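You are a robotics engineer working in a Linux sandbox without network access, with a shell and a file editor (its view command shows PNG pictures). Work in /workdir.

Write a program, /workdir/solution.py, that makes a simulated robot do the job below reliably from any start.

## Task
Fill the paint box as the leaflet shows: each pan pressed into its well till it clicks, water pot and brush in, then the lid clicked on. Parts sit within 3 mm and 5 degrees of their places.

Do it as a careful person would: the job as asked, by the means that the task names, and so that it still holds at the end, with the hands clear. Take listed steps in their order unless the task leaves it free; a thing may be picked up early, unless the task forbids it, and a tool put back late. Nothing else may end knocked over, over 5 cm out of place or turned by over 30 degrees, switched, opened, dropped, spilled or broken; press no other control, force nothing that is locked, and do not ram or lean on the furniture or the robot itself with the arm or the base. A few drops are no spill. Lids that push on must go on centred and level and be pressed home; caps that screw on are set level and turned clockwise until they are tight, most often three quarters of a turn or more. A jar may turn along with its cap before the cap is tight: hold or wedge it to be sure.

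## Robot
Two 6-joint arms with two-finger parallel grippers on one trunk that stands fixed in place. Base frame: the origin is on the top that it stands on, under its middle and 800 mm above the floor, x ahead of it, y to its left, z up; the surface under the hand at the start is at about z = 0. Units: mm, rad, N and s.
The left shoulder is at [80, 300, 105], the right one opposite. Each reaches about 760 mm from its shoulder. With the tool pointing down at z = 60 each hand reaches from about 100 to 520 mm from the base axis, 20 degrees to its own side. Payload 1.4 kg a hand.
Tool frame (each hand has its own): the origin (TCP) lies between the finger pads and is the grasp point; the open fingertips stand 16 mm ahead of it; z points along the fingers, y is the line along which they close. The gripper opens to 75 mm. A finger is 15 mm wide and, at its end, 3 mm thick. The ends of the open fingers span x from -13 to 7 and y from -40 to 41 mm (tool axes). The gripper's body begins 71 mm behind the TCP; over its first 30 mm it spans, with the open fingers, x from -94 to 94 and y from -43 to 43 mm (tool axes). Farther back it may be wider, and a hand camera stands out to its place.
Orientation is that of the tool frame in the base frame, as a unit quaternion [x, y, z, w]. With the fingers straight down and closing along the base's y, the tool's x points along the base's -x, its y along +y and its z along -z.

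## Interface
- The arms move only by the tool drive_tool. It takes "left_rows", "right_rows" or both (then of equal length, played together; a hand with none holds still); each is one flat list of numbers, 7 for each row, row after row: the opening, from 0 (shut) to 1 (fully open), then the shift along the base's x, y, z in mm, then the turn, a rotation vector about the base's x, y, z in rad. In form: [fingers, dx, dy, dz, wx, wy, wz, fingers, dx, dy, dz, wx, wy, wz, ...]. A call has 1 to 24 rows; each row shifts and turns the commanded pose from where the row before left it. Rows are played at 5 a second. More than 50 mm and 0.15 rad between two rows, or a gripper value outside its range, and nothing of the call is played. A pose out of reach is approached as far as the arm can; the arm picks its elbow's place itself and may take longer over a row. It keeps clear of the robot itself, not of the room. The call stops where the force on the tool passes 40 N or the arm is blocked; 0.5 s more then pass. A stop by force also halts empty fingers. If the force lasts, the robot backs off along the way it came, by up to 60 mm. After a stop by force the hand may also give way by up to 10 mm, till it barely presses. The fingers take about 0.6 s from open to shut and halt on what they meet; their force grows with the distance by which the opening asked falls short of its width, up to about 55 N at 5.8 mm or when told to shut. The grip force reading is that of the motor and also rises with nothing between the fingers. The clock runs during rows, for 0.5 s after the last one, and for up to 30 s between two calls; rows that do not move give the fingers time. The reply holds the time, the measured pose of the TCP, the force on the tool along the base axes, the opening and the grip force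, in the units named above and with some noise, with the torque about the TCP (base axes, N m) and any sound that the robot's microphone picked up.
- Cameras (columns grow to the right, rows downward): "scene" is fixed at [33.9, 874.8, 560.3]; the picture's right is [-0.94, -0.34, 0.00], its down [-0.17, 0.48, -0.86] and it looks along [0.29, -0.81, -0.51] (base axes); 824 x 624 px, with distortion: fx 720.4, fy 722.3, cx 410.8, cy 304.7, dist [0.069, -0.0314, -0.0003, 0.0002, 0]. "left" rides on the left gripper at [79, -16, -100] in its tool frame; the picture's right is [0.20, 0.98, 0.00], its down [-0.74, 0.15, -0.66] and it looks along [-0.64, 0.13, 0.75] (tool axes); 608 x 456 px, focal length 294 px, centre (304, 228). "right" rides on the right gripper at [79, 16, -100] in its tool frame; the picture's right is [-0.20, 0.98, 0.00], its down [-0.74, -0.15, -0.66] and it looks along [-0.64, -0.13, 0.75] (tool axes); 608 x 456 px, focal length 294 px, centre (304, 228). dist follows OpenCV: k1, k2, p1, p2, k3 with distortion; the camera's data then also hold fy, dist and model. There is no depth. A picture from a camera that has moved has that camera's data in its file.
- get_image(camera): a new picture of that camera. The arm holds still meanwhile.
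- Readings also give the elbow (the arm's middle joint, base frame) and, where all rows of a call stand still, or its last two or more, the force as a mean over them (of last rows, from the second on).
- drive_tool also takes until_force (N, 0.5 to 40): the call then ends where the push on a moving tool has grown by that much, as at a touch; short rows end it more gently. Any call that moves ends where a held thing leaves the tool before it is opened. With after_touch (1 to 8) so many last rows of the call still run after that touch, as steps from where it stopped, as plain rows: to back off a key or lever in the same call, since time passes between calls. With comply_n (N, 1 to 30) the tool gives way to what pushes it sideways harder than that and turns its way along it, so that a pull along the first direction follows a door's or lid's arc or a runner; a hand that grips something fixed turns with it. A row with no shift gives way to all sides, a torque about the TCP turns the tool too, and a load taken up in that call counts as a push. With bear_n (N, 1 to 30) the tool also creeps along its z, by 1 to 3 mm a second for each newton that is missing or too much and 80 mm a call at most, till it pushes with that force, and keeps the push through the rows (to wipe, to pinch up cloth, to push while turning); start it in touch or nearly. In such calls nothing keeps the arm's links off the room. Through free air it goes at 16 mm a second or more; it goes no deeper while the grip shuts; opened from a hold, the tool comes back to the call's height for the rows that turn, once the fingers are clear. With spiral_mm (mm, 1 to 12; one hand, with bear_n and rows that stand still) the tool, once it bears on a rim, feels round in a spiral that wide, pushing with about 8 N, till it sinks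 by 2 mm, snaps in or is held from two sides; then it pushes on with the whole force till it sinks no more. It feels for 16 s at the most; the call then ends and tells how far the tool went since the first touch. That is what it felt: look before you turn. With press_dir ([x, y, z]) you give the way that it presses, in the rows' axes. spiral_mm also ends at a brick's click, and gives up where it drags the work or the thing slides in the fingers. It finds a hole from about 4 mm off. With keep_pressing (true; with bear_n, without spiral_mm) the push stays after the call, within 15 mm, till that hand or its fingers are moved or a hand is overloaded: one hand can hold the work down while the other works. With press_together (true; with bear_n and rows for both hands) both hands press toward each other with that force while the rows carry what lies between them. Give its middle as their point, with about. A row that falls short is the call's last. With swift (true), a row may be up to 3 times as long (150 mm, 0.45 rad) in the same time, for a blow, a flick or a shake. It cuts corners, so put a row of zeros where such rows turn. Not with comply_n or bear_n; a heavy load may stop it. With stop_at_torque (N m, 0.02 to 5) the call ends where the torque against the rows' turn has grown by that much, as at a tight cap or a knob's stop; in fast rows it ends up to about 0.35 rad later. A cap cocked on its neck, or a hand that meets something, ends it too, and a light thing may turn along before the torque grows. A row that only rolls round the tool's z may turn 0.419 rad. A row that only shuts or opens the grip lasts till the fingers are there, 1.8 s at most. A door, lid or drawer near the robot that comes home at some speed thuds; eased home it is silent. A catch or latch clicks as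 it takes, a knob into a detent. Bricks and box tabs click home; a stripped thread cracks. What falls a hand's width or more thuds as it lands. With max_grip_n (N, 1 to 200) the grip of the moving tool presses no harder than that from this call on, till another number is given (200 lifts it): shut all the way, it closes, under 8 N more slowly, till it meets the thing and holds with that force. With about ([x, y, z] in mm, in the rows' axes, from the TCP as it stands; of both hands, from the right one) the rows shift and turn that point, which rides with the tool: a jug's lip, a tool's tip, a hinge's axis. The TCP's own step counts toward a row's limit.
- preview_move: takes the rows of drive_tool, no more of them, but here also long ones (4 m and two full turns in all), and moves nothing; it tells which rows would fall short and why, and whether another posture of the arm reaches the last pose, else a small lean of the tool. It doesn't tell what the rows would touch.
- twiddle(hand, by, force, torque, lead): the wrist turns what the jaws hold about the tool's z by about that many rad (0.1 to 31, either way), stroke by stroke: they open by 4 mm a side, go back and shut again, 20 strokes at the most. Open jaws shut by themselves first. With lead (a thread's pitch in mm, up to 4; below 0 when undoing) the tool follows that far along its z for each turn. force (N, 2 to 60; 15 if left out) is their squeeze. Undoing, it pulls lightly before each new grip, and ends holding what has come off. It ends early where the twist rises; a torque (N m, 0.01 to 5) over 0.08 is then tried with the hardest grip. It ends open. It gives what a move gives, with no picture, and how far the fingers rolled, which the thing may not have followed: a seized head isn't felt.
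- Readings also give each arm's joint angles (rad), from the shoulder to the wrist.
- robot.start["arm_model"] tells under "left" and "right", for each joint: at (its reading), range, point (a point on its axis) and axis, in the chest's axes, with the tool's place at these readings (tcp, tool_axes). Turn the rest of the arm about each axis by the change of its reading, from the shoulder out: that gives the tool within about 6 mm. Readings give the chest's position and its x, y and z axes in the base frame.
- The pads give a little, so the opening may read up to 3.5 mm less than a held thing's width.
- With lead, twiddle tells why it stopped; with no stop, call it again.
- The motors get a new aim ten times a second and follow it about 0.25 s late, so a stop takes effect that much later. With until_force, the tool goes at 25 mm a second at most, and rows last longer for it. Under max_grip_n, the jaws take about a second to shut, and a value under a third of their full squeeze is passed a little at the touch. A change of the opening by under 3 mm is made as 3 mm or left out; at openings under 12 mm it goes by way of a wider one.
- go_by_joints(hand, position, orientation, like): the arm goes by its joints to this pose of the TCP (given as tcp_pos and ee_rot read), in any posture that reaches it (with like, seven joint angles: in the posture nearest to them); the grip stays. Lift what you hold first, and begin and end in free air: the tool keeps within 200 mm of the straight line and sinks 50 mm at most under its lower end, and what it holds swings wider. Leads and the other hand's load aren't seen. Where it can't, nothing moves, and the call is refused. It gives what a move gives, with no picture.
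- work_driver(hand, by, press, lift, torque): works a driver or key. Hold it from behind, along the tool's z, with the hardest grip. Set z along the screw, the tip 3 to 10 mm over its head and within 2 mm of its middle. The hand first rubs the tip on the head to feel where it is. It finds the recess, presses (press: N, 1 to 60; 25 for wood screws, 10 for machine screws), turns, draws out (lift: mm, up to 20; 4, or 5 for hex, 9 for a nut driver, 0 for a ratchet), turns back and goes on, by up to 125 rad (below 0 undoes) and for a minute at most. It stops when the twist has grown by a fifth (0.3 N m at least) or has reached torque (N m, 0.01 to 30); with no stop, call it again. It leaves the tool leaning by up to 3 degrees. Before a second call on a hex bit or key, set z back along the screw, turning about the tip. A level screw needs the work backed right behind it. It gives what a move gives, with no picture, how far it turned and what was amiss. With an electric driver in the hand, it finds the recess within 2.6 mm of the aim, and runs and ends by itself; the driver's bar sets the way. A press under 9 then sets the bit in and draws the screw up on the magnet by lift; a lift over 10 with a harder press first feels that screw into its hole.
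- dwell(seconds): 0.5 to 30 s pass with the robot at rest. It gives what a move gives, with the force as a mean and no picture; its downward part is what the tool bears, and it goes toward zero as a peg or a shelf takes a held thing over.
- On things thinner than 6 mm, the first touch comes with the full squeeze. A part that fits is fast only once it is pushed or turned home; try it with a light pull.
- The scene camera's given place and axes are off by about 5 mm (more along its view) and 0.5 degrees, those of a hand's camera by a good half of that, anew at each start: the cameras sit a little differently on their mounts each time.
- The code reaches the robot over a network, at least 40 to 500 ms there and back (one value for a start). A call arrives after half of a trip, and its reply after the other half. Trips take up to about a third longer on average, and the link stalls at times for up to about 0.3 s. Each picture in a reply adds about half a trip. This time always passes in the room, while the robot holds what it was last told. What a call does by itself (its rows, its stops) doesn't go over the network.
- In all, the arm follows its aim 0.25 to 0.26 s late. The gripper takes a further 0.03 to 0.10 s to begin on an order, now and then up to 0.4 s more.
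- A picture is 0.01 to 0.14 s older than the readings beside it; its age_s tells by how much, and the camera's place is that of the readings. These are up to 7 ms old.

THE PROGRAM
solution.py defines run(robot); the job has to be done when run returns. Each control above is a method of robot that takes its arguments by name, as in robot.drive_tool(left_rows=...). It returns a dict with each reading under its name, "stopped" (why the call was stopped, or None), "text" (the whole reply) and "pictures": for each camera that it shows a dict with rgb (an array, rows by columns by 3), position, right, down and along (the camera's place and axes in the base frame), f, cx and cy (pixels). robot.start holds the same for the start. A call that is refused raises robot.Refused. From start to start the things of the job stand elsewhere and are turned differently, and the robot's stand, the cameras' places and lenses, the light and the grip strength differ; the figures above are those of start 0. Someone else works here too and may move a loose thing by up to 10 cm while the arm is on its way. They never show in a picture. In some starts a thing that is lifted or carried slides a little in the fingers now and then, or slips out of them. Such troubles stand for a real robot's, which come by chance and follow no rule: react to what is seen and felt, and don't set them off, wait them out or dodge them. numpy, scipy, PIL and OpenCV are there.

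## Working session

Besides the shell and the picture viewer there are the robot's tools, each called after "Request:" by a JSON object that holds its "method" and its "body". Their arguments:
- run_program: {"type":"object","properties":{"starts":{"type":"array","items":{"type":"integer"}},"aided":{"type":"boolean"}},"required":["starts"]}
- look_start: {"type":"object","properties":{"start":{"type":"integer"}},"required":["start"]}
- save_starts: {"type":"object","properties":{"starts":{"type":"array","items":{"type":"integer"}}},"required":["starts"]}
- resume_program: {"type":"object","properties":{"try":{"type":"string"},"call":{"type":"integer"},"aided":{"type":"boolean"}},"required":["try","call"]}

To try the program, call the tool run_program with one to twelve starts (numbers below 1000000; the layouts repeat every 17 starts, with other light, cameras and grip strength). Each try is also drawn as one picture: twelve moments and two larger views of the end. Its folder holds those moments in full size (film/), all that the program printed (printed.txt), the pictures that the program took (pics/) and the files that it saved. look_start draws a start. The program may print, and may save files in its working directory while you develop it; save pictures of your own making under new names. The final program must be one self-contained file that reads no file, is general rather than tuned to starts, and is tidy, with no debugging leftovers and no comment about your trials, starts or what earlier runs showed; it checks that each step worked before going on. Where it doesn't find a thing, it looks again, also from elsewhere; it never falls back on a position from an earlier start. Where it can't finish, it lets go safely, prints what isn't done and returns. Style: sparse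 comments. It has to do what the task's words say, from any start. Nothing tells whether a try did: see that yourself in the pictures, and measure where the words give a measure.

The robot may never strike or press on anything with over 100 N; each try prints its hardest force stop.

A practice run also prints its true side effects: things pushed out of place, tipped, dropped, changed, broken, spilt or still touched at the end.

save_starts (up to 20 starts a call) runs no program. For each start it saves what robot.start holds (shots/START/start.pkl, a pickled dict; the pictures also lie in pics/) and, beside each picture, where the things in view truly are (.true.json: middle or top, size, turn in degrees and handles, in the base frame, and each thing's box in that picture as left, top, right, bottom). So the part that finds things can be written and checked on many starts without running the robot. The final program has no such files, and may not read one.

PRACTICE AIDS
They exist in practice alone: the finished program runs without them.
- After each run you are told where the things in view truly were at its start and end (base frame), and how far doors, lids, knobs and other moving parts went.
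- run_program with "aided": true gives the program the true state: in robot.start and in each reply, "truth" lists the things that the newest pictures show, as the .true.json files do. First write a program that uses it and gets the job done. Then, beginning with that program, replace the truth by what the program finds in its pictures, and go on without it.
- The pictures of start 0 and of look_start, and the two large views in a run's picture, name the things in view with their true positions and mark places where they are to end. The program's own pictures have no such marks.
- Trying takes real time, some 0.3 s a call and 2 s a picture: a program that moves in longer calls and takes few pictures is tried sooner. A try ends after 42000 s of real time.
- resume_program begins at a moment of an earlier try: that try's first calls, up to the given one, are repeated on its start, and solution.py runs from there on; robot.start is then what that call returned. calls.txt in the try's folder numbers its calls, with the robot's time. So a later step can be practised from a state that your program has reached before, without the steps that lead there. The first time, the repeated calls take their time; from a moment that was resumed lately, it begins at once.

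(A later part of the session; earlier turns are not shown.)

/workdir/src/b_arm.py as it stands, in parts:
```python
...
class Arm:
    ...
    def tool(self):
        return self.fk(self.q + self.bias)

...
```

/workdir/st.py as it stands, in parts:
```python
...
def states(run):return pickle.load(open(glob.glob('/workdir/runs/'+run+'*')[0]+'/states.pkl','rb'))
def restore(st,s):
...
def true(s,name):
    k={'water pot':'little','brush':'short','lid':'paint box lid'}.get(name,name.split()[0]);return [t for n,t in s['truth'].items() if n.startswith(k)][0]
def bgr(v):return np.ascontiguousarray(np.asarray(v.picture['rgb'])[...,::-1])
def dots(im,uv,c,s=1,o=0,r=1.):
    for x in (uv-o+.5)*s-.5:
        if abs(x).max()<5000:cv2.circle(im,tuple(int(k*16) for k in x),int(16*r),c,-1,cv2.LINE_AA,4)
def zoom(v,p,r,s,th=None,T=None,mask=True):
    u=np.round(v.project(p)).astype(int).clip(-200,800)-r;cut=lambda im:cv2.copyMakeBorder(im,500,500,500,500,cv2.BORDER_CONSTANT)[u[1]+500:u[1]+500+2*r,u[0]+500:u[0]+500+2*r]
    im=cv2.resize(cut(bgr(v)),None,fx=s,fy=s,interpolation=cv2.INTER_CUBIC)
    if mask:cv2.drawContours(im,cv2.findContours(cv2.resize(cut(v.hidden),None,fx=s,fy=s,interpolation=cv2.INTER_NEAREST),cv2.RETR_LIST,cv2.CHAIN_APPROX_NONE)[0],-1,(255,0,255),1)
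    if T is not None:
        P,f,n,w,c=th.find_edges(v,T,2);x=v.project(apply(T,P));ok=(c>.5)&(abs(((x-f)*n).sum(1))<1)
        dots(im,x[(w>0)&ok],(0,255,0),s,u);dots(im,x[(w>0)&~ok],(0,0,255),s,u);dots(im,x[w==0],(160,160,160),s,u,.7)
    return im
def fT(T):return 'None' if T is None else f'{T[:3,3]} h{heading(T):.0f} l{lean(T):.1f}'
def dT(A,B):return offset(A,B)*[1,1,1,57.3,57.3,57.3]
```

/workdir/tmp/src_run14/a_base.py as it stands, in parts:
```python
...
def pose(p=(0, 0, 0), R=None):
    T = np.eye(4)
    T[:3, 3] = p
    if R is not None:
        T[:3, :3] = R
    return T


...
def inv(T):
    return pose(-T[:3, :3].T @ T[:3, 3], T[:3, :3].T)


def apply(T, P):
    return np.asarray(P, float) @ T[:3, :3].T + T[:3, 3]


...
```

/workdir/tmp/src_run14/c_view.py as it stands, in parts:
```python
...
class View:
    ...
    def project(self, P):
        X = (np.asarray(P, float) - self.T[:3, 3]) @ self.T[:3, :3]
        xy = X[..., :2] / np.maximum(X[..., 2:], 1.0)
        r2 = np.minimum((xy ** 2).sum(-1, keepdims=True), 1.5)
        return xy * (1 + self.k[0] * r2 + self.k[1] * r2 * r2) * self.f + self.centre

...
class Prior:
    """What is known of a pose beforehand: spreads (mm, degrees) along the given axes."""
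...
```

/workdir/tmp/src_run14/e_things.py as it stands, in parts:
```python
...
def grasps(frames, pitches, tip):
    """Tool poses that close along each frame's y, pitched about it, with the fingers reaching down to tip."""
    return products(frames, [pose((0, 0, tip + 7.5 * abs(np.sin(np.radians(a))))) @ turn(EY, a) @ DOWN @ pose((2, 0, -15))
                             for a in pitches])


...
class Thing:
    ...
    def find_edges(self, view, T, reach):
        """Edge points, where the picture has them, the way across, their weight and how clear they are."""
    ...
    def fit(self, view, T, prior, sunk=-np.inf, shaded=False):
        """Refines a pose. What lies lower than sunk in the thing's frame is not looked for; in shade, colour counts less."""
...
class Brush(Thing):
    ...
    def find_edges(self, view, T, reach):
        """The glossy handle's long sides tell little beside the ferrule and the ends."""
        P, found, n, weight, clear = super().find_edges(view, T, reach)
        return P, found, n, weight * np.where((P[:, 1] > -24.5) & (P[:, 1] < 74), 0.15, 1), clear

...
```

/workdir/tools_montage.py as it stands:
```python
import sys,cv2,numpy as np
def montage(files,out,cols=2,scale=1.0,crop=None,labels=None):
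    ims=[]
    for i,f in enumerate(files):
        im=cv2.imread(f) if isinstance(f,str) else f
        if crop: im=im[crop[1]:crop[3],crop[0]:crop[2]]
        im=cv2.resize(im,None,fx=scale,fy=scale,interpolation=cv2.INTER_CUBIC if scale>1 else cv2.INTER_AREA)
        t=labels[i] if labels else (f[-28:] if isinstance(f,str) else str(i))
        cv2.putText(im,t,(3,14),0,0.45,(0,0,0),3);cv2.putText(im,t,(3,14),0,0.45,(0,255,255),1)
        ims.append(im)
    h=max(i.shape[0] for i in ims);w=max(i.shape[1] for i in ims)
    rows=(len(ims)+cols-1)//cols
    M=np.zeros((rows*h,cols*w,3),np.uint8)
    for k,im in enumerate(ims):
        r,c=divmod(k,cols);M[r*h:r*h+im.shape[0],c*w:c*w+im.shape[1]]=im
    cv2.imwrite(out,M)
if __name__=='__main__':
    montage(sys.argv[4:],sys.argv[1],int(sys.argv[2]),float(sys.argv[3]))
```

```bash
cd /workdir; for s in 5 15 16 0; do echo == $s; grep TRIAL runs/015_start$s/trace.txt | sed 's/^\[\([0-9]*\) [0-9]*s\] TRIAL /\1 /; s/  */ /g; s/\[ /[/g; s/\. / /g; s/\.\]/]/g; s/\.0 / /g; s/, /,/g; s/ click 0//; s/ box \[0 0\] 0//; s/left/L/; s/right/R/; s/ way / /; s/ err / /'; done
```

```text
== 5
61 pan D L yellow w 32 [1 1] [-0.1 -1.1 -0.5] mid [1,2,6] 18 23 end [0,1,1] 4 23 dz 1.8
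70 trouble the L hand cannot reach
81 pan B L yellow w 32 [1 1] [-0.4 0.7 2.1] mid [1,2,6] 18 23 end [1,1,2] 4 23 dz 0.3
90 trouble the L hand cannot reach
101 pan D L orange w 32 [1 1] [1.5 -0 -0.4] mid [0,3,6] 18 23 end [1,0,2] 5 23 dz 2.2 box [1 -1] 0
101 trouble the L hand cannot reach
112 pan A L yellow w 32 [1 1] [-0.5 -0.1 0.7] mid [2,2,6] 18 23 end [1,1,2] 4 23 dz 2
121 trouble the L hand cannot reach
132 pan C L orange w 32 [1 1] [-0.1 1.4 1.3] mid [-1,2,6] 23 22 end [1,0,2] 4 23 dz 1
132 trouble the L hand cannot reach
141 trouble the L hand cannot reach
150 trouble the L hand cannot reach
161 pan B L orange w 32 [1 1] [0.2 0.8 -0.8] mid [-6,10,6] 18 23 end [0,1,3] 6 23 dz 3.4 box [6 -8] -2
161 trouble the L hand cannot reach
187 pan D L purple w 22 [1 1] [0.3 2.4 1.1] mid [9,10,10] 16 28 end [7,8,6] 0 28 dz 4.3
198 pan A L green w 22 [1 1] [-0.1 -0.3 -0.2] mid [2,0,5] 15 22 end [1,-1,0] 1 22 dz -0.2 box [0 1] 0
207 trouble the L hand cannot reach
218 pan C L purple w 22 [-1 1] [-0.6 -0.3 -0.7] mid [0,1,5] 19 22 end [1,-1,1] 4 22 dz 2.2
227 trouble the L hand cannot reach
238 pan A L red w 22 [-1 1] [0.1 1 0.2] mid [-1,1,4] 15 22 end [0,-1,0] 1 22 dz -1.6
238 trouble the L hand cannot reach
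249 pan B L green w 22 [-1 1] [1.2 1.1 1.1] mid [2,-1,5] 15 23 end [1,0,0] 1 22 dz -1.1 box [-3 2] -1
260 pan C L blue w 22 [1.1 0.9] [-0.6 1.4 0.8] mid [1,3,11] 21 27 end [1,0,1] 1 23 dz 0.7 box [0 1] 0
270 pan D L purple w 22 [-1.1 -0.9] [0.8 0.4 -0.9] mid [0,-1,3] 12 22 end [1,1,1] 4 22 dz 2.6 box [0 -1] 0
280 pan C L green w 22 [1.1 0.9] [-1.1 -1.2 -1.3] mid [2,1,6] 20 22 end [1,0,0] 1 22 dz 0.9 box [0 1] 0
308 pot D R w 36 [-0.3 -0.9] [-0.1 -1.5 0.8] mid [-2,-2,4] 17 20 end [0,1,0] 2 22 dz 1.2 box [0 -1] 0
318 pot A R w 36 [-0.3 -0.9] [0.6 2.8 0.4] mid [0,-1,4] 17 20 end [0,1,2] 10 22 dz 2.5
329 pot B R w 36 [-0.4 0.9] [-0.1 -1.6 -0.5] mid [-2,3,4] 15 21 end [-1,0,0] 1 22 dz -1.8 box [0 1] 0
340 pot C R w 36 [-0.9 0.3] [1 -0.9 -0.5] mid [-4,2,6] 16 23 end [-1,0,0] 1 22 dz -1.2
351 pot D R w 36 [-0.3 -0.9] [0 -2.2 0.1] mid [-3,-3,6] 17 22 end [-1,0,0] 1 22 dz -0.4 box [0 -1] 0
362 pot A R w 36 [0.4 -0.9] [-0.7 -0.1 -0.4] mid [1,-2,4] 17 20 end [0,1,0] 1 22 dz 0.8
390 lid A R w 24 [1.1 0.9] [0.8 0.2 -0.3] mid [5,4,16] 4 21 end [0,0,12] 0 23 dz -0.2
401 lid B R w 24 [0.9 -1.1] [0.5 -0.1 -1.2] mid [2,-1,16] 4 22 end [0,0,12] 0 23 dz 0.9 box [-1 1] 0
412 lid C R w 24 [0.9 -1.1] [0.3 -0.8 -1.3] mid [5,-4,16] 4 21 end [-1,0,12] 0 23 dz 0.7 box [0 1] -1
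423 lid D R w 24 [0.9 -1.1] [0.3 -0.9 -0.4] mid [1,0,14] 3 22 end [0,1,12] 0 23 dz 0 box [-1 0] 0
433 lid A R w 24 [-0.9 1.1] [-0.9 0.4 1 ] mid [-1,1,16] 3 22 end [1,0,12] 1 23 dz -1.7
442 lid B R w 24 [-1.1 -0.9] [-1.4 0.7 -0.4] mid [-2,-1,16] 3 22 end [0,0,12] 0 23 dz 0.8 box [1 1] 0
453 lid C R w 24 [1.1 0.9] [-0.6 -0.2 -1.5] mid [2,0,14] 3 22 end [0,0,12] 0 23 dz 0.8 box [-1 -1] 0
464 lid D R w 24 [-0.9 1.1] [1.1 -1.2 0.1] mid [-2,1,16] 2 23 end [-1,0,12] 1 22 dz 0.4 box [1 0] 0
475 lid A R w 24 [-0.9 1.1] [0.4 -0.3 0.4] mid [-1,1,16] 3 22 end [0,0,12] 0 23 dz -1
485 lid B R w 24 [-0.9 1.1] [1 -1.4 0.2] mid [-1,1,18] 4 22 end [0,0,12] 0 23 dz -1
== 15
62 pan C L brown w 32 [1 1] [0.7 -1 0.3] mid [2,3,9] 23 24 end [0,1,2] 5 24 dz 2.2
72 pan D L orange w 32 [-1 1] [-0.4 0.8 0.2] mid [1,2,6] 19 23 end [2,0,7] 5 27 dz 6.4
83 pan A L blue w 32 [-1 -1] [0.1 0.2 -1.2] mid [-1,1,6] 12 25 end [-1,0,2] 3 23 dz 0.5
93 pan B L purple w 32 [1 1] [-0.4 0.4 0.5] mid [1,2,6] 18 23 end [0,1,2] 5 23 dz 2.6
104 pan C L yellow w 32 [-1 -1] [1.1 -0.9 -0.2] mid [-2,-2,7] 17 24 end [-1,0,2] 2 23 dz -0.5
115 pan D L yellow w 32 [-1 1] [1.2 -0.3 -0.2] mid [3,2,6] 19 23 end [4,1,7] 5 28 dz 5.7
124 pan A L purple w 32 [1 -1] [0.8 -0.1 0.2] mid [1,-1,6] 12 24 end [0,0,2] 3 23 dz 0.8
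135 pan B L pink w 32 [1 1] [1.3 -1.3 1.6] mid [1,2,6] 18 23 end [1,1,2] 4 23 dz 0.7
145 pan C L purple w 32 [-1 1] [0 -0.2 0.3] mid [-2,3,8] 24 24 end [0,1,3] 5 23 dz 0.5
156 pan D L brown w 32 [1 1] [-0.7 0.6 -0.6] mid [0,2,6] 19 23 end [0,0,2] 5 23 dz 2.5 box [0 1] 0
167 pan A L brown w 32 [1 1] [0.4 -0.1 1.9] mid [0,2,7] 19 23 end [1,0,2] 5 23 dz 1.5
178 pan B L purple w 32 [-1 1] [-2 -1.1 -0.3] mid [-1,2,6] 19 23 end [0,0,2] 4 23 dz 2.1
205 pan D L orange w 22 [-1 1] [0.8 0.6 0.1] mid [-1,2,6] 15 24 end [0,0,1] 2 22 dz -0.2
216 pan A L pink w 22 [-1 1] [-0.4 -0 0.4] mid [-5,-1,10] 16 28 end [-4,-2,6] 1 28 dz 3.7
227 pan B L blue w 22 [1 -1] [0.7 0.3 0.1] mid [1,-2,7] 14 25 end [0,0,1] 1 23 dz 0
238 pan C L red w 22 [1 1] [-0.7 -0.6 1.1] mid [2,2,7] 20 23 end [1,0,1] 0 23 dz 0.8
249 pan D L blue w 22 [1 -1] [1.9 1.1 0.3] mid [1,-1,4] 14 22 end [0,0,1] 1 23 dz 0.6
260 pan A L purple w 22 [-1 1] [-0.7 0.6 -1.2] mid [-1,2,6] 15 23 end [-1,0,1] 1 23 dz 1.6
271 pan B L brown w 22 [-1 1] [1.1 -0.1 0.4] mid [0,2,5] 15 23 end [0,0,0] 1 22 dz -0.6 box [-1 0] 0
282 pan C L green w 22 [-1 1] [1.4 0.6 -0.4] mid [-1,3,7] 20 23 end [0,1,0] 1 22 dz -0.3
292 pan D L pink w 22 [1 1] [-0.1 -0.7 -0.2] mid [1,2,4] 14 22 end [0,0,1] 0 23 dz 1.3
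303 pan A L red w 22 [-1 1] [-0.5 0.4 -0.4] mid [-1,1,5] 14 23 end [0,1,0] 1 22 dz 0.1
313 pan B L brown w 22 [1 1] [-0.6 -0.3 0.4] mid [1,1,4] 14 22 end [1,0,1] 1 23 dz 0.4 box [0 1] 0
323 pan C L orange w 22 [1 1] [0.3 0.1 -0.1] mid [2,2,6] 20 22 end [1,0,1] 1 23 dz 1.8
350 pot A L w 36 [-0.5 0.9] [-0.1 1 -0.8] mid [-2,3,4] 17 20 end [0,-1,2] 1 23 dz 1.1
361 pot B L w 36 [-1 0.2] [0.2 -0.1 -0.2] mid [-3,1,4] 18 20 end [-1,0,0] 2 22 dz 1
372 pot C L w 36 [-1 0.2] [0.5 -0.9 0.1] mid [-3,1,4] 18 20 end [-1,0,0] 1 22 dz 0.6
383 pot D L w 36 [0.2 1 ] [-0.2 1.3 -0.3] mid [0,3,4] 17 20 end [1,1,0] 1 22 dz 1
394 pot A L w 36 [-1 0.2] [-0.2 1.6 1.5] mid [-3,2,4] 18 20 end [-1,1,0] 2 22 dz -1.2
405 pot B L w 36 [0.2 1 ] [0.3 -0.3 -0.2] mid [0,4,4] 17 20 end [1,1,0] 1 22 dz 0.9
434 lid A R w 24 [-1 -1] [-1 0.2 1.5] mid [-1,0,16] 3 22 end [0,1,12] 1 23 dz -0.6
445 lid B R w 24 [1 -1] [0.3 -1.8 1.8] mid [3,-1,20] 6 22 end [1,0,12] 1 24 dz -0.6
456 lid C R w 24 [-1 -1] [0.6 2.2 0.3] mid [-1,0,16] 3 23 end [1,1,12] 1 22 dz 0.8
467 lid D R w 24 [1 -1] [0.4 1.1 0.4] mid [-2,13,28] 7 28 end [8,5,20] 3 27 dz -1.8
478 lid A R w 24 [-1 -1] [1 1.6 -0.8] mid [12,11,26] 5 28 end [8,8,16] 1 27 dz -3.2
482 trouble it cannot be made out in the fingers
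493 lid C R w 24 [-1 -1] [0.5 -0.5 -0.3] mid [23,22,34] 9 29 end [0,-2,24] 3 29 dz -8.8
497 trouble it cannot be made out in the fingers
501 trouble it cannot be made out in the fingers
505 trouble it cannot be made out in the fingers
== 16
61 pan C L blue w 32 [-1 1] [-0.5 0.8 0.7] mid [0,4,10] 18 27 end [0,0,2] 2 23 dz -1.7
72 pan D L green w 32 [1 1] [-1.1 -0.5 0.8] mid [1,2,5] 18 22 end [0,1,1] 4 22 dz -0.1
83 pan A L orange w 32 [1 1] [-1.1 -1.2 -0.4] mid [1,1,4] 12 23 end [0,0,1] 3 23 dz 1.3
94 pan B L orange w 32 [1 1] [-0.4 -0.6 -0.4] mid [1,2,6] 18 22 end [0,1,1] 4 22 dz 1.8
104 pan C L green w 32 [-1 1] [0.4 0.5 0.2] mid [-2,3,7] 23 23 end [0,1,1] 4 22 dz 0.7
113 pan D L pink w 32 [-1 1] [1 -0.8 0.7] mid [-1,2,5] 18 22 end [0,1,1] 3 23 dz -0.1
122 pan A L yellow w 32 [1 1] [1.3 -0.5 -0.1] mid [1,2,6] 19 22 end [1,1,1] 4 22 dz 2.8
132 pan B L purple w 32 [1 -1] [-0.8 1.6 -0.9] mid [2,-1,7] 12 25 end [0,1,2] 3 23 dz 3.3
142 pan C L orange w 32 [-1 -1] [0.2 -0.8 1.3] mid [-7,-7,11] 17 28 end [-6,-5,6] 3 28 dz 3.9
153 pan D L pink w 32 [1 1] [0.9 -1.1 -0.5] mid [1,2,6] 18 22 end [1,0,4] 4 25 dz 3.4
164 pan A L red w 32 [1 1] [0.2 -0 -0.7] mid [1,2,6] 17 23 end [1,1,1] 4 23 dz 2.4
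174 pan B L blue w 32 [1 1] [-1.7 1.5 -0.2] mid [2,2,6] 13 24 end [1,1,1] 2 23 dz 1.3
201 pan C L purple w 32 [-1 1] [-0.7 -0.6 -0.4] mid [-2,4,9] 23 25 end [0,1,1] 4 22 dz -0.2
212 pan D L orange w 32 [1 1] [1.2 1.1 0 ] mid [1,1,5] 18 22 end [0,-1,1] 4 22 dz 2.6 box [0 1] 0
221 pan A L orange w 32 [1 1] [-0.5 1.1 0.3] mid [2,2,7] 18 25 end [1,0,1] 4 22 dz 0.6
232 pan B L yellow w 32 [-1 1] [0.8 1.2 -0.6] mid [-1,2,6] 18 23 end [0,0,1] 5 22 dz 1.5
242 pan C L blue w 32 [-1 -1] [-1.2 0.2 -0.2] mid [-5,-6,11] 17 28 end [-3,-3,6] 3 28 dz 5.3
252 pan D L purple w 32 [-1 -1] [-0.4 0.5 0.1] mid [-1,-2,6] 12 24 end [-1,-1,1] 2 22 dz -0.1
263 pan A L brown w 32 [1 1] [0.4 -0.9 0.5] mid [1,1,5] 18 22 end [0,0,2] 4 23 dz 0.3
274 pan B L orange w 32 [-1 1] [0.7 -0.5 0.8] mid [-2,2,6] 18 23 end [-1,0,1] 4 22 dz -0.2
285 pan C L blue w 32 [-1 -1] [-0.3 0.1 0.3] mid [-8,-7,11] 17 28 end [-6,-5,6] 3 27 dz 4.1
295 pan D L brown w 32 [-1 1] [-1.4 -0 -1.1] mid [-1,1,4] 17 22 end [-1,0,2] 4 23 dz 0.6
306 pan A L orange w 32 [1 1] [1.2 -0.7 0.4] mid [1,2,6] 18 23 end [0,1,1] 4 22 dz 0.3
317 pan B L brown w 32 [-1 1] [-0.5 -0.7 -1.1] mid [-2,2,6] 18 23 end [-1,0,3] 4 25 dz 3.5
343 pot D R w 36 [-0.5 0.9] [-0.3 -0.9 -0.8] mid [-2,3,4] 14 20 end [-1,1,0] 0 22 dz 0
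352 pot A R w 36 [0.2 1 ] [-1.1 -0.3 -0.1] mid [2,3,4] 16 21 end [0,0,0] 2 22 dz 0.2
362 pot B R w 36 [0.5 -0.8] [0.3 -0 0.4] mid [0,-3,4] 17 20 end [0,0,0] 0 22 dz 2.1
373 pot C R w 36 [-0.2 -1 ] [-0.3 0.1 -0.4] mid [-2,-3,4] 17 21 end [-1,0,0] 1 22 dz 2
384 pot D R w 36 [-0.5 0.8] [0.3 -0.5 -0.1] mid [-2,3,4] 15 20 end [-1,1,0] 1 22 dz -0.7
395 pot A R w 36 [0.2 1 ] [0.5 0.3 -0.1] mid [2,3,4] 16 20 end [0,1,0] 2 22 dz 0.3
422 lid B R w 24 [1 -1] [-1.2 1.5 -0.4] mid [2,0,16] 4 22 end [0,1,12] 0 23 dz 2.4 box [-1 0] 0
433 lid C R w 24 [-1 -1] [1.3 0 -1.9] mid [0,0,12] 1 23 end [0,1,12] 0 23 dz 2.4 box [1 0] 0
444 lid D R w 24 [-1 1] [0.1 0.8 0.5] mid [-2,2,16] 4 22 end [-1,0,12] 0 23 dz -0.8
455 lid A R w 24 [-1 -1] [-0.5 -0.6 0.2] mid [-1,-1,16] 3 22 end [0,1,12] 1 23 dz 1.6
466 lid B R w 24 [-1 1] [-1.4 -1.5 0.8] mid [-3,1,20] 6 22 end [-1,0,12] 1 23 dz -5.8
477 lid C R w 24 [1 -1] [-0.5 -0.8 0.2] mid [-20,6,28] 6 28 end [-20,1,16] 1 26 dz -4.6
481 trouble it cannot be made out in the fingers
485 trouble it cannot be made out in the fingers
489 trouble it cannot be made out in the fingers
500 lid C R w 24 [-1 1] [-0.5 -0.4 0.3] mid [-8,-14,34] 11 27 end [-15,-7,22] 3 27 dz -7.9
== 0
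59 pan B L blue w 32 [-1 1] [0.2 0.9 -0.1] mid [1,2,7] 19 23 end [3,0,7] 4 27 dz 4.8
70 pan C L brown w 32 [-1 1] [-0.7 -2 1.1] mid [-2,3,9] 23 24 end [-1,1,3] 4 24 dz -0.7
81 pan D L green w 32 [1 1] [1.9 0.1 -0.3] mid [0,0,7] 18 24 end [-1,-2,5] 4 27 dz 5.3
91 pan A L pink w 32 [-1 1] [1.1 -0.1 -0.7] mid [1,1,6] 18 23 end [3,-1,7] 4 28 dz 6.9
102 pan B L yellow w 32 [-1 -1] [-0.8 -0.6 0.1] mid [-1,-1,5] 12 23 end [-1,0,2] 2 24 dz 0.8
113 pan C L orange w 32 [1 1] [0.3 0.9 0.3] mid [-1,3,7] 24 23 end [-2,0,7] 5 27 dz 7.2
124 pan D L purple w 32 [-1 1] [1.9 -0.1 1.1] mid [-1,2,7] 18 24 end [0,1,3] 3 24 dz 1.1
135 pan A L green w 32 [1 1] [-0.8 0.1 0.8] mid [-1,2,6] 18 23 end [-2,0,6] 4 28 dz 6
146 pan B L brown w 32 [1 -1] [0.4 0.2 0 ] mid [1,-1,6] 13 24 end [1,0,2] 2 24 dz 1.6
156 pan C L green w 32 [-1 1] [2.3 -0.1 0.8] mid [0,3,8] 23 24 end [2,1,7] 4 28 dz 3.6
167 pan D L blue w 32 [-1 -1] [1.4 0.4 -0.4] mid [-1,-1,5] 13 23 end [0,0,2] 2 24 dz -0
177 pan A L purple w 32 [-1 1] [0 -0.3 2 ] mid [-2,3,8] 18 25 end [0,1,3] 4 24 dz -0.3
204 pan A L blue w 22 [-1 1] [0.1 -0.7 -1 ] mid [-1,2,5] 13 23 end [0,0,1] 2 23 dz 0.1
214 pan B L brown w 22 [-1 1] [1.5 -0.1 -0.9] mid [2,2,6] 14 23 end [3,1,6] 0 28 dz 5.7
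225 pan C L yellow w 22 [-1 1] [0.3 0.3 1.2] mid [-2,2,8] 19 25 end [0,0,1] 2 22 dz -2.1 box [0 1] 0
236 pan D L blue w 22 [-1 -1] [-1 0 -1] mid [-1,-1,4] 15 22 end [-1,0,1] 0 23 dz 1 box [0 -1] 0
247 pan A L orange w 22 [-1 1] [-0 -2.1 0.3] mid [-1,1,4] 15 22 end [-1,0,0] 0 22 dz -0.5 box [0 1] 0
258 pan B L purple w 22 [-1 1] [-0.1 0.6 -0.6] mid [-2,1,6] 14 24 end [-1,0,1] 2 22 dz -0.9
269 pan C L blue w 22 [1 1] [1 0.1 -0.2] mid [1,1,6] 19 22 end [0,0,1] 0 23 dz 0.7
280 pan D L pink w 22 [-1 -1] [1.3 -1 0.2] mid [-1,-1,4] 15 22 end [-1,0,0] 1 22 dz -0.3
291 pan A L green w 22 [1 -1] [0 -0.4 0.9] mid [1,-3,7] 16 24 end [0,-1,1] 2 22 dz -1.6
302 pan B L yellow w 22 [-1 -1] [0.1 -0.9 0.8] mid [-2,-2,5] 14 22 end [-1,-1,0] 0 22 dz -2.8
313 pan C L green w 22 [-1 -1] [0.7 -0.3 -0.7] mid [-2,-2,6] 21 22 end [-1,-1,0] 1 22 dz -0.2
324 pan D L green w 22 [1 1] [-0.7 1.1 0.3] mid [1,1,4] 15 22 end [0,0,0] 1 22 dz -1.1
357 pot D L w 36 [0.2 1 ] [-0.5 1.1 0.1] mid [-1,6,6] 32 18 end [-1,0,4] 16 21 dz 4.3
368 pot A L w 36 [-0.9 -0.5] [-0.1 0.5 -0 ] mid [-4,-3,6] 15 22 end [-1,-1,2] 6 22 dz 2.6
379 pot B L w 36 [-0.5 0.9] [1.9 0 0.6] mid [-1,4,6] 21 19 end [0,2,2] 8 21 dz 1.6
389 pot C L w 36 [-0.9 -0.5] [1.3 -0 -1.2] mid [-2,-2,4] 15 20 end [0,-1,0] 1 22 dz 1.4 box [-1 0] 0
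400 pot D L w 36 [-1 0.2] [-0.6 -1 -2.7] mid [-3,0,4] 16 20 end [0,-1,0] 1 22 dz 2.5
410 pot A L w 36 [0.2 1 ] [0.9 -0.1 -0.7] mid [0,3,6] 22 19 end [1,1,2] 6 22 dz 3.7
436 lid C R w 24 [-1 -1] [0.8 -0.9 -0.6] mid [4,12,28] 6 28 end [5,11,16] 1 28 dz -2.3
447 lid D R w 24 [-1 -1] [0.2 -0.1 -0.4] mid [12,28,36] 4 39 end [3,10,18] 5 23 dz -12.4
458 lid A R w 24 [-1 -1] [1.3 -0.1 -0 ] mid [-5,32,52] 3 56 end [-11,24,36] 4 42 dz -11.9
```

```bash
cd /workdir && grep states tmp/grab14.txt; pgrep -af grab.py; sed -n '/FOUND lid/,$p' runs/015_start0/trace.txt | head -14 | cut -c1-190; grep -h "  hold" runs/015_start15/trace.txt | head -8 | cut -c1-170;  grep -h "  hold" runs/015_start15/trace.txt | sed -n 25,30p | cut -c1-170
```

```text
107 states
159 states
92 states
26 states
173 states
118 states
[421 823s] FOUND lid [ 354.1 -175.1   25. ] h86 l0 0.78 true [349.0, -178.0, 37.0] h-5.0 l0
[421 823s] plan right g 143 w 24 pitch 0 picklean 0 seat 0.1s
[423 828s]   notice [('[ 355.2 -175.5   24.8] h86 l0', 0.77, 56)]
[427 837s]  picked gap 22.8 hold-nominal [-0.2  0.  -0.8  0.   0.   0. ]
[429 842s]   hold [-0.3 -0.5 -0.6  0.2 -0.1 -0.4] 0.59 [278.2  41.9  78.4] h1 l3 true [276.0, 37.0, 90.0] h-90.0 l3
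[429 842s]    box [-0.2  4.  -0.3  0.1  0.3  0. ] (346, 0.97)
[432 846s]   hold [-5.4 -1.1  8.7  0.  -1.5 -0.3] 0.59 [281.4  43.8  44.1] h1 l3 true [278.0, 44.0, 63.0] h-90.0 l3
[432 846s]    box [-1.4  1.4  0.3  0.2  0.3  0.1] (355, 0.98)
[436 859s] TRIAL lid C right  w 24 way [-1. -1.] err [ 0.8 -0.9 -0.6] mid [4, 12, 28] 6 28.0 end [5, 11, 16] 1 28.0 dz -2.3 box [0. 0.] 0.0 click 0
[440 864s]   hold [-7.1  0.5  3.4 -1.6 -1.  -0.2] 0.52 [286.1  40.8  70.5] h1 l4 true [279.0, 46.0, 93.0] h-91.0 l2
[440 864s]    box [-0.8  0.9  0.3  0.1  0.2  0.1] (370, 0.98)
[443 868s]   hold [-1.6  0.6  7.9 -2.6 -3.   0. ] 0.68 [282.3  49.   43.6] h1 l5 true [274.0, 56.0, 75.0] h-91.0 l1
[443 868s]    box [ 0.5 -0.3 -0.1  0.   0.3 -0.3] (393, 0.98)
[447 880s] TRIAL lid D right  w 24 way [-1. -1.] err [ 0.2 -0.1 -0.4] mid [12, 28, 36] 4 39.0 end [3, 10, 18] 5 23.0 dz -12.4 box [0. 0.] 0.0 click 0
[55 154s]   hold [ 2.   0.2 -0.3  0.   2.5  0.1] 0.96 [266.7 -79.5  60. ] h-88 l17 true [270.0, -79.0, 61.0] h92.0 l20
[58 158s]   hold [-0.1  0.2  0.  -0.2  0.3  0.3] 0.97 [265.  -82.8  45. ] h-87 l19 true [265.0, -83.0, 45.0] h92.0 l23
[66 177s]   hold [-0.1  0.   0.2  0.1 -0.3 -0.2] 0.96 [317.5  -5.3  56.7] h-89 l14 true [316.0, -7.0, 58.0] h89.0 l18
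[69 181s]   hold [ 0.1 -0.1 -0.4  0.2 -0.7 -0.1] 0.87 [320.9  -5.1  45.1] h-89 l15 true [320.0, -6.0, 46.0] h89.0 l18
[76 198s]   hold [-0.2  0.   0.7 -0.1 -0.6  0.1] 0.98 [269.8  -5.8  58.7] h-89 l14 true [269.0, -8.0, 58.0] h90.0 l12
[79 202s]   hold [-0.   0.   0.  -0.1 -0.3 -0.1] 0.98 [272.4  -2.4  45.5] h-88 l15 true [271.0, -4.0, 45.0] h91.0 l13
[87 221s]   hold [ 0.3  0.2 -0.4  0.   2.  -0. ] 0.96 [266.6  32.7  58.3] h-89 l13 true [266.0, 32.0, 60.0] h91.0 l16
[90 225s]   hold [ 0.4 -0.2 -0.8 -0.  -0.4 -0.2] 0.86 [267.1  32.9  44.6] h-88 l15 true [266.0, 32.0, 46.0] h92.0 l18
[198 461s]   hold [ 1.4  0.4 -1.4  0.3 -3.3 -0.2] 0.75 [317.6  -4.2  55.2] h90 l16 true [316.0, -3.0, 56.0] h89.0 l16
[201 465s]   hold [-0.6  0.1  0.5 -0.2 -1.3  0.4] 0.65 [322.2 -10.8  46.6] h90 l16 true [318.0, -11.0, 47.0] h89.0 l15
[209 484s]   hold [ 0.4 -0.1 -0.2  0.2  1.5 -0.5] 0.82 [320.5 -82.3  59.4] h91 l14 true [319.0, -80.0, 59.0] h90.0 l13
[212 488s]   hold [-0.2  0.  -0.  -0.4 -0.9  0.9] 0.76 [318.8 -84.8  42.6] h90 l14 true [316.0, -82.0, 41.0] h89.0 l14
[220 508s]   hold [ 0.   0.1  0.3  0.4  0.9 -0.6] 0.9 [263.6  -5.3  55.1] h91 l15 true [262.0, -7.0, 55.0] h90.0 l15
[223 512s]   hold [ 0.1 -0.3 -0.2 -0.1  0.3  0.1] 0.87 [264.9  -2.6  44.8] h89 l15 true [264.0, -3.0, 44.0] h89.0 l15
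```

```bash
cd /workdir && (python grab.py 015_start15 100 & python grab.py 015_start0 447; wait) 2>&1 | tail -2; cat > t33.py <<'E'
from st import *
st,S=states('015_start15');ims=[]
for n in (55,58,76,79):
    j,b,a,v=restore(st,S[n]);th=a.load
    g=th.grasps[15];nom=pose((a.hold[0,3],0,a.hold[2,3]),g[:3,:3].T)
    T0=a.tool@nom
    s0=th.fit(v,T0,Prior(T0,(1.5,.6,1.2),(1,.1,1.5),a.tool[:3,:3]),shaded=True)
    s1=th.fit(v,T0,Prior(T0,(1.5,.6,1.2),(1,4,1.5),a.tool[:3,:3]),shaded=True)
    for s in(s0,s1):print(n,dT(nom,inv(a.tool)@s.T),round(s.mark,2),round(s.edges),fT(s.T),true(S[n],th.name)['tilt'])
    if n in(55,79):ims+=[zoom(v,s.T[:3,3],60,4,th,s.T) for s in(s0,s1)]
cv2.imwrite('tmp/a.png',np.vstack([np.hstack(ims[:2]),np.hstack(ims[2:])]))
E
python t33.py
```

```text
30 states
92 states
55 [1.6 0.1 0.2 0.  0.  0.1] 0.86 54 [266.5 -80.   59.6] h-87 l19.1 20
55 [ 2.   0.2 -0.3  0.   2.5  0.1] 0.96 60 [266.7 -79.5  60. ] h-88 l17.1 20
58 [-0.3  0.3  0.3 -0.2  0.   0.4] 0.83 52 [264.9 -83.1  44.8] h-87 l21.7 23
58 [-0.6  0.1  0.7 -0.1 -4.1  0.4] 0.86 54 [264.6 -83.5  44.6] h-86 l25.4 23
76 [-0.3  0.3  0.7 -0.   0.   0.1] 0.95 59 [269.9  -5.9  58.6] h-89 l12.9 12
76 [-0.1  0.3  0.5 -0.   1.3  0.2] 0.98 61 [269.8  -5.7  59. ] h-89 l13.9 12
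79 [-0.1  0.3  0.1 -0.   0.   0.1] 0.97 60 [272.4  -2.5  45.4] h-88 l14.0 13
79 [ 0.1  0.3 -0.2 -0.1  0.9  0.1] 0.98 61 [272.4  -2.4  45.7] h-88 l14.8 13
```

View /workdir/tmp/a.png

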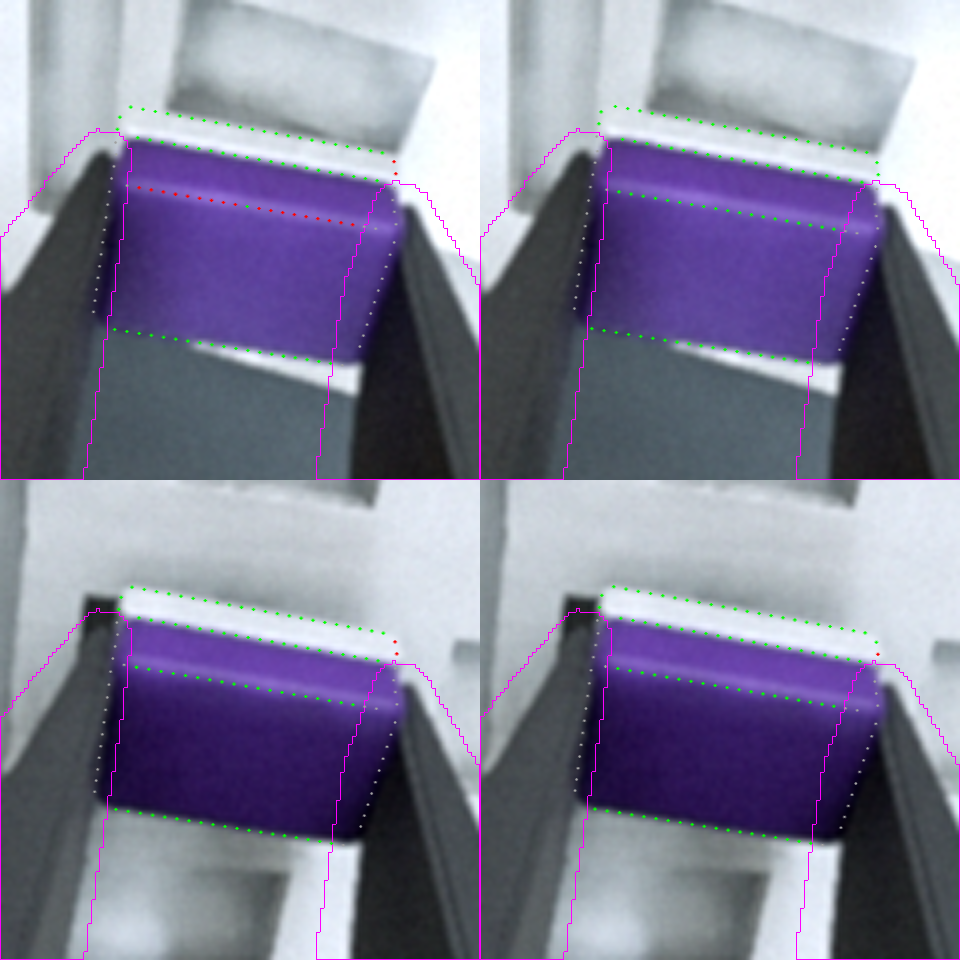

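```bash
cd /workdir && cat > t33.py <<'E'
from st import *
st,S=states('015_start0');ims=[]
for n in (429,432):
    j,b,a,v=restore(st,S[n]);th=a.load
    if n==429:nom=a.hold
    T0=a.tool@nom
    s=th.fit(v,T0,Prior(T0,(1.5,.6,1.2),(1,1,1.5),a.tool[:3,:3]),shaded=True)
    print(n,dT(nom,inv(a.tool)@s.T),round(s.mark,2),round(s.edges),fT(s.T),true(S[n],th.name))
    im=cv2.resize(bgr(v),None,fx=1.3,fy=1.3)
    P,f,nn,w,c=th.find_edges(v,s.T,2);x=v.project(apply(s.T,P));ok=(c>.5)&(abs(((x-f)*nn).sum(1))<1)
    dots(im,x[(w>0)&ok],(0,255,0),1.3,0,2);dots(im,x[(w>0)&~ok],(0,0,255),1.3,0,2);dots(im,x[w==0],(160,160,160),1.3,0,1.5);ims.append(im)
cv2.imwrite('tmp/a.png',np.hstack(ims))
E
python t33.py
```

```text
429 [-0.3 -0.5 -0.6  0.2 -0.1 -0.4] 0.59 47 [278.2  41.9  78.4] h1 l3.1 {'name': 'paint box lid', 'centre': [276.0, 37.0, 90.0], 'size': [210.0, 125.0, 55.0], 'yaw': -90.0, 'tilt': 3, 'foot_top_z': [58.0, 122.0]}
432 [ 0.  -0.5 -0.8  0.2  0.1 -0.5] 0.38 29 [279.1  49.   53.2] h1 l3.1 {'name': 'paint box lid', 'centre': [278.0, 44.0, 63.0], 'size': [210.0, 125.0, 55.0], 'yaw': -90.0, 'tilt': 3, 'foot_top_z': [31.0, 96.0]}
```

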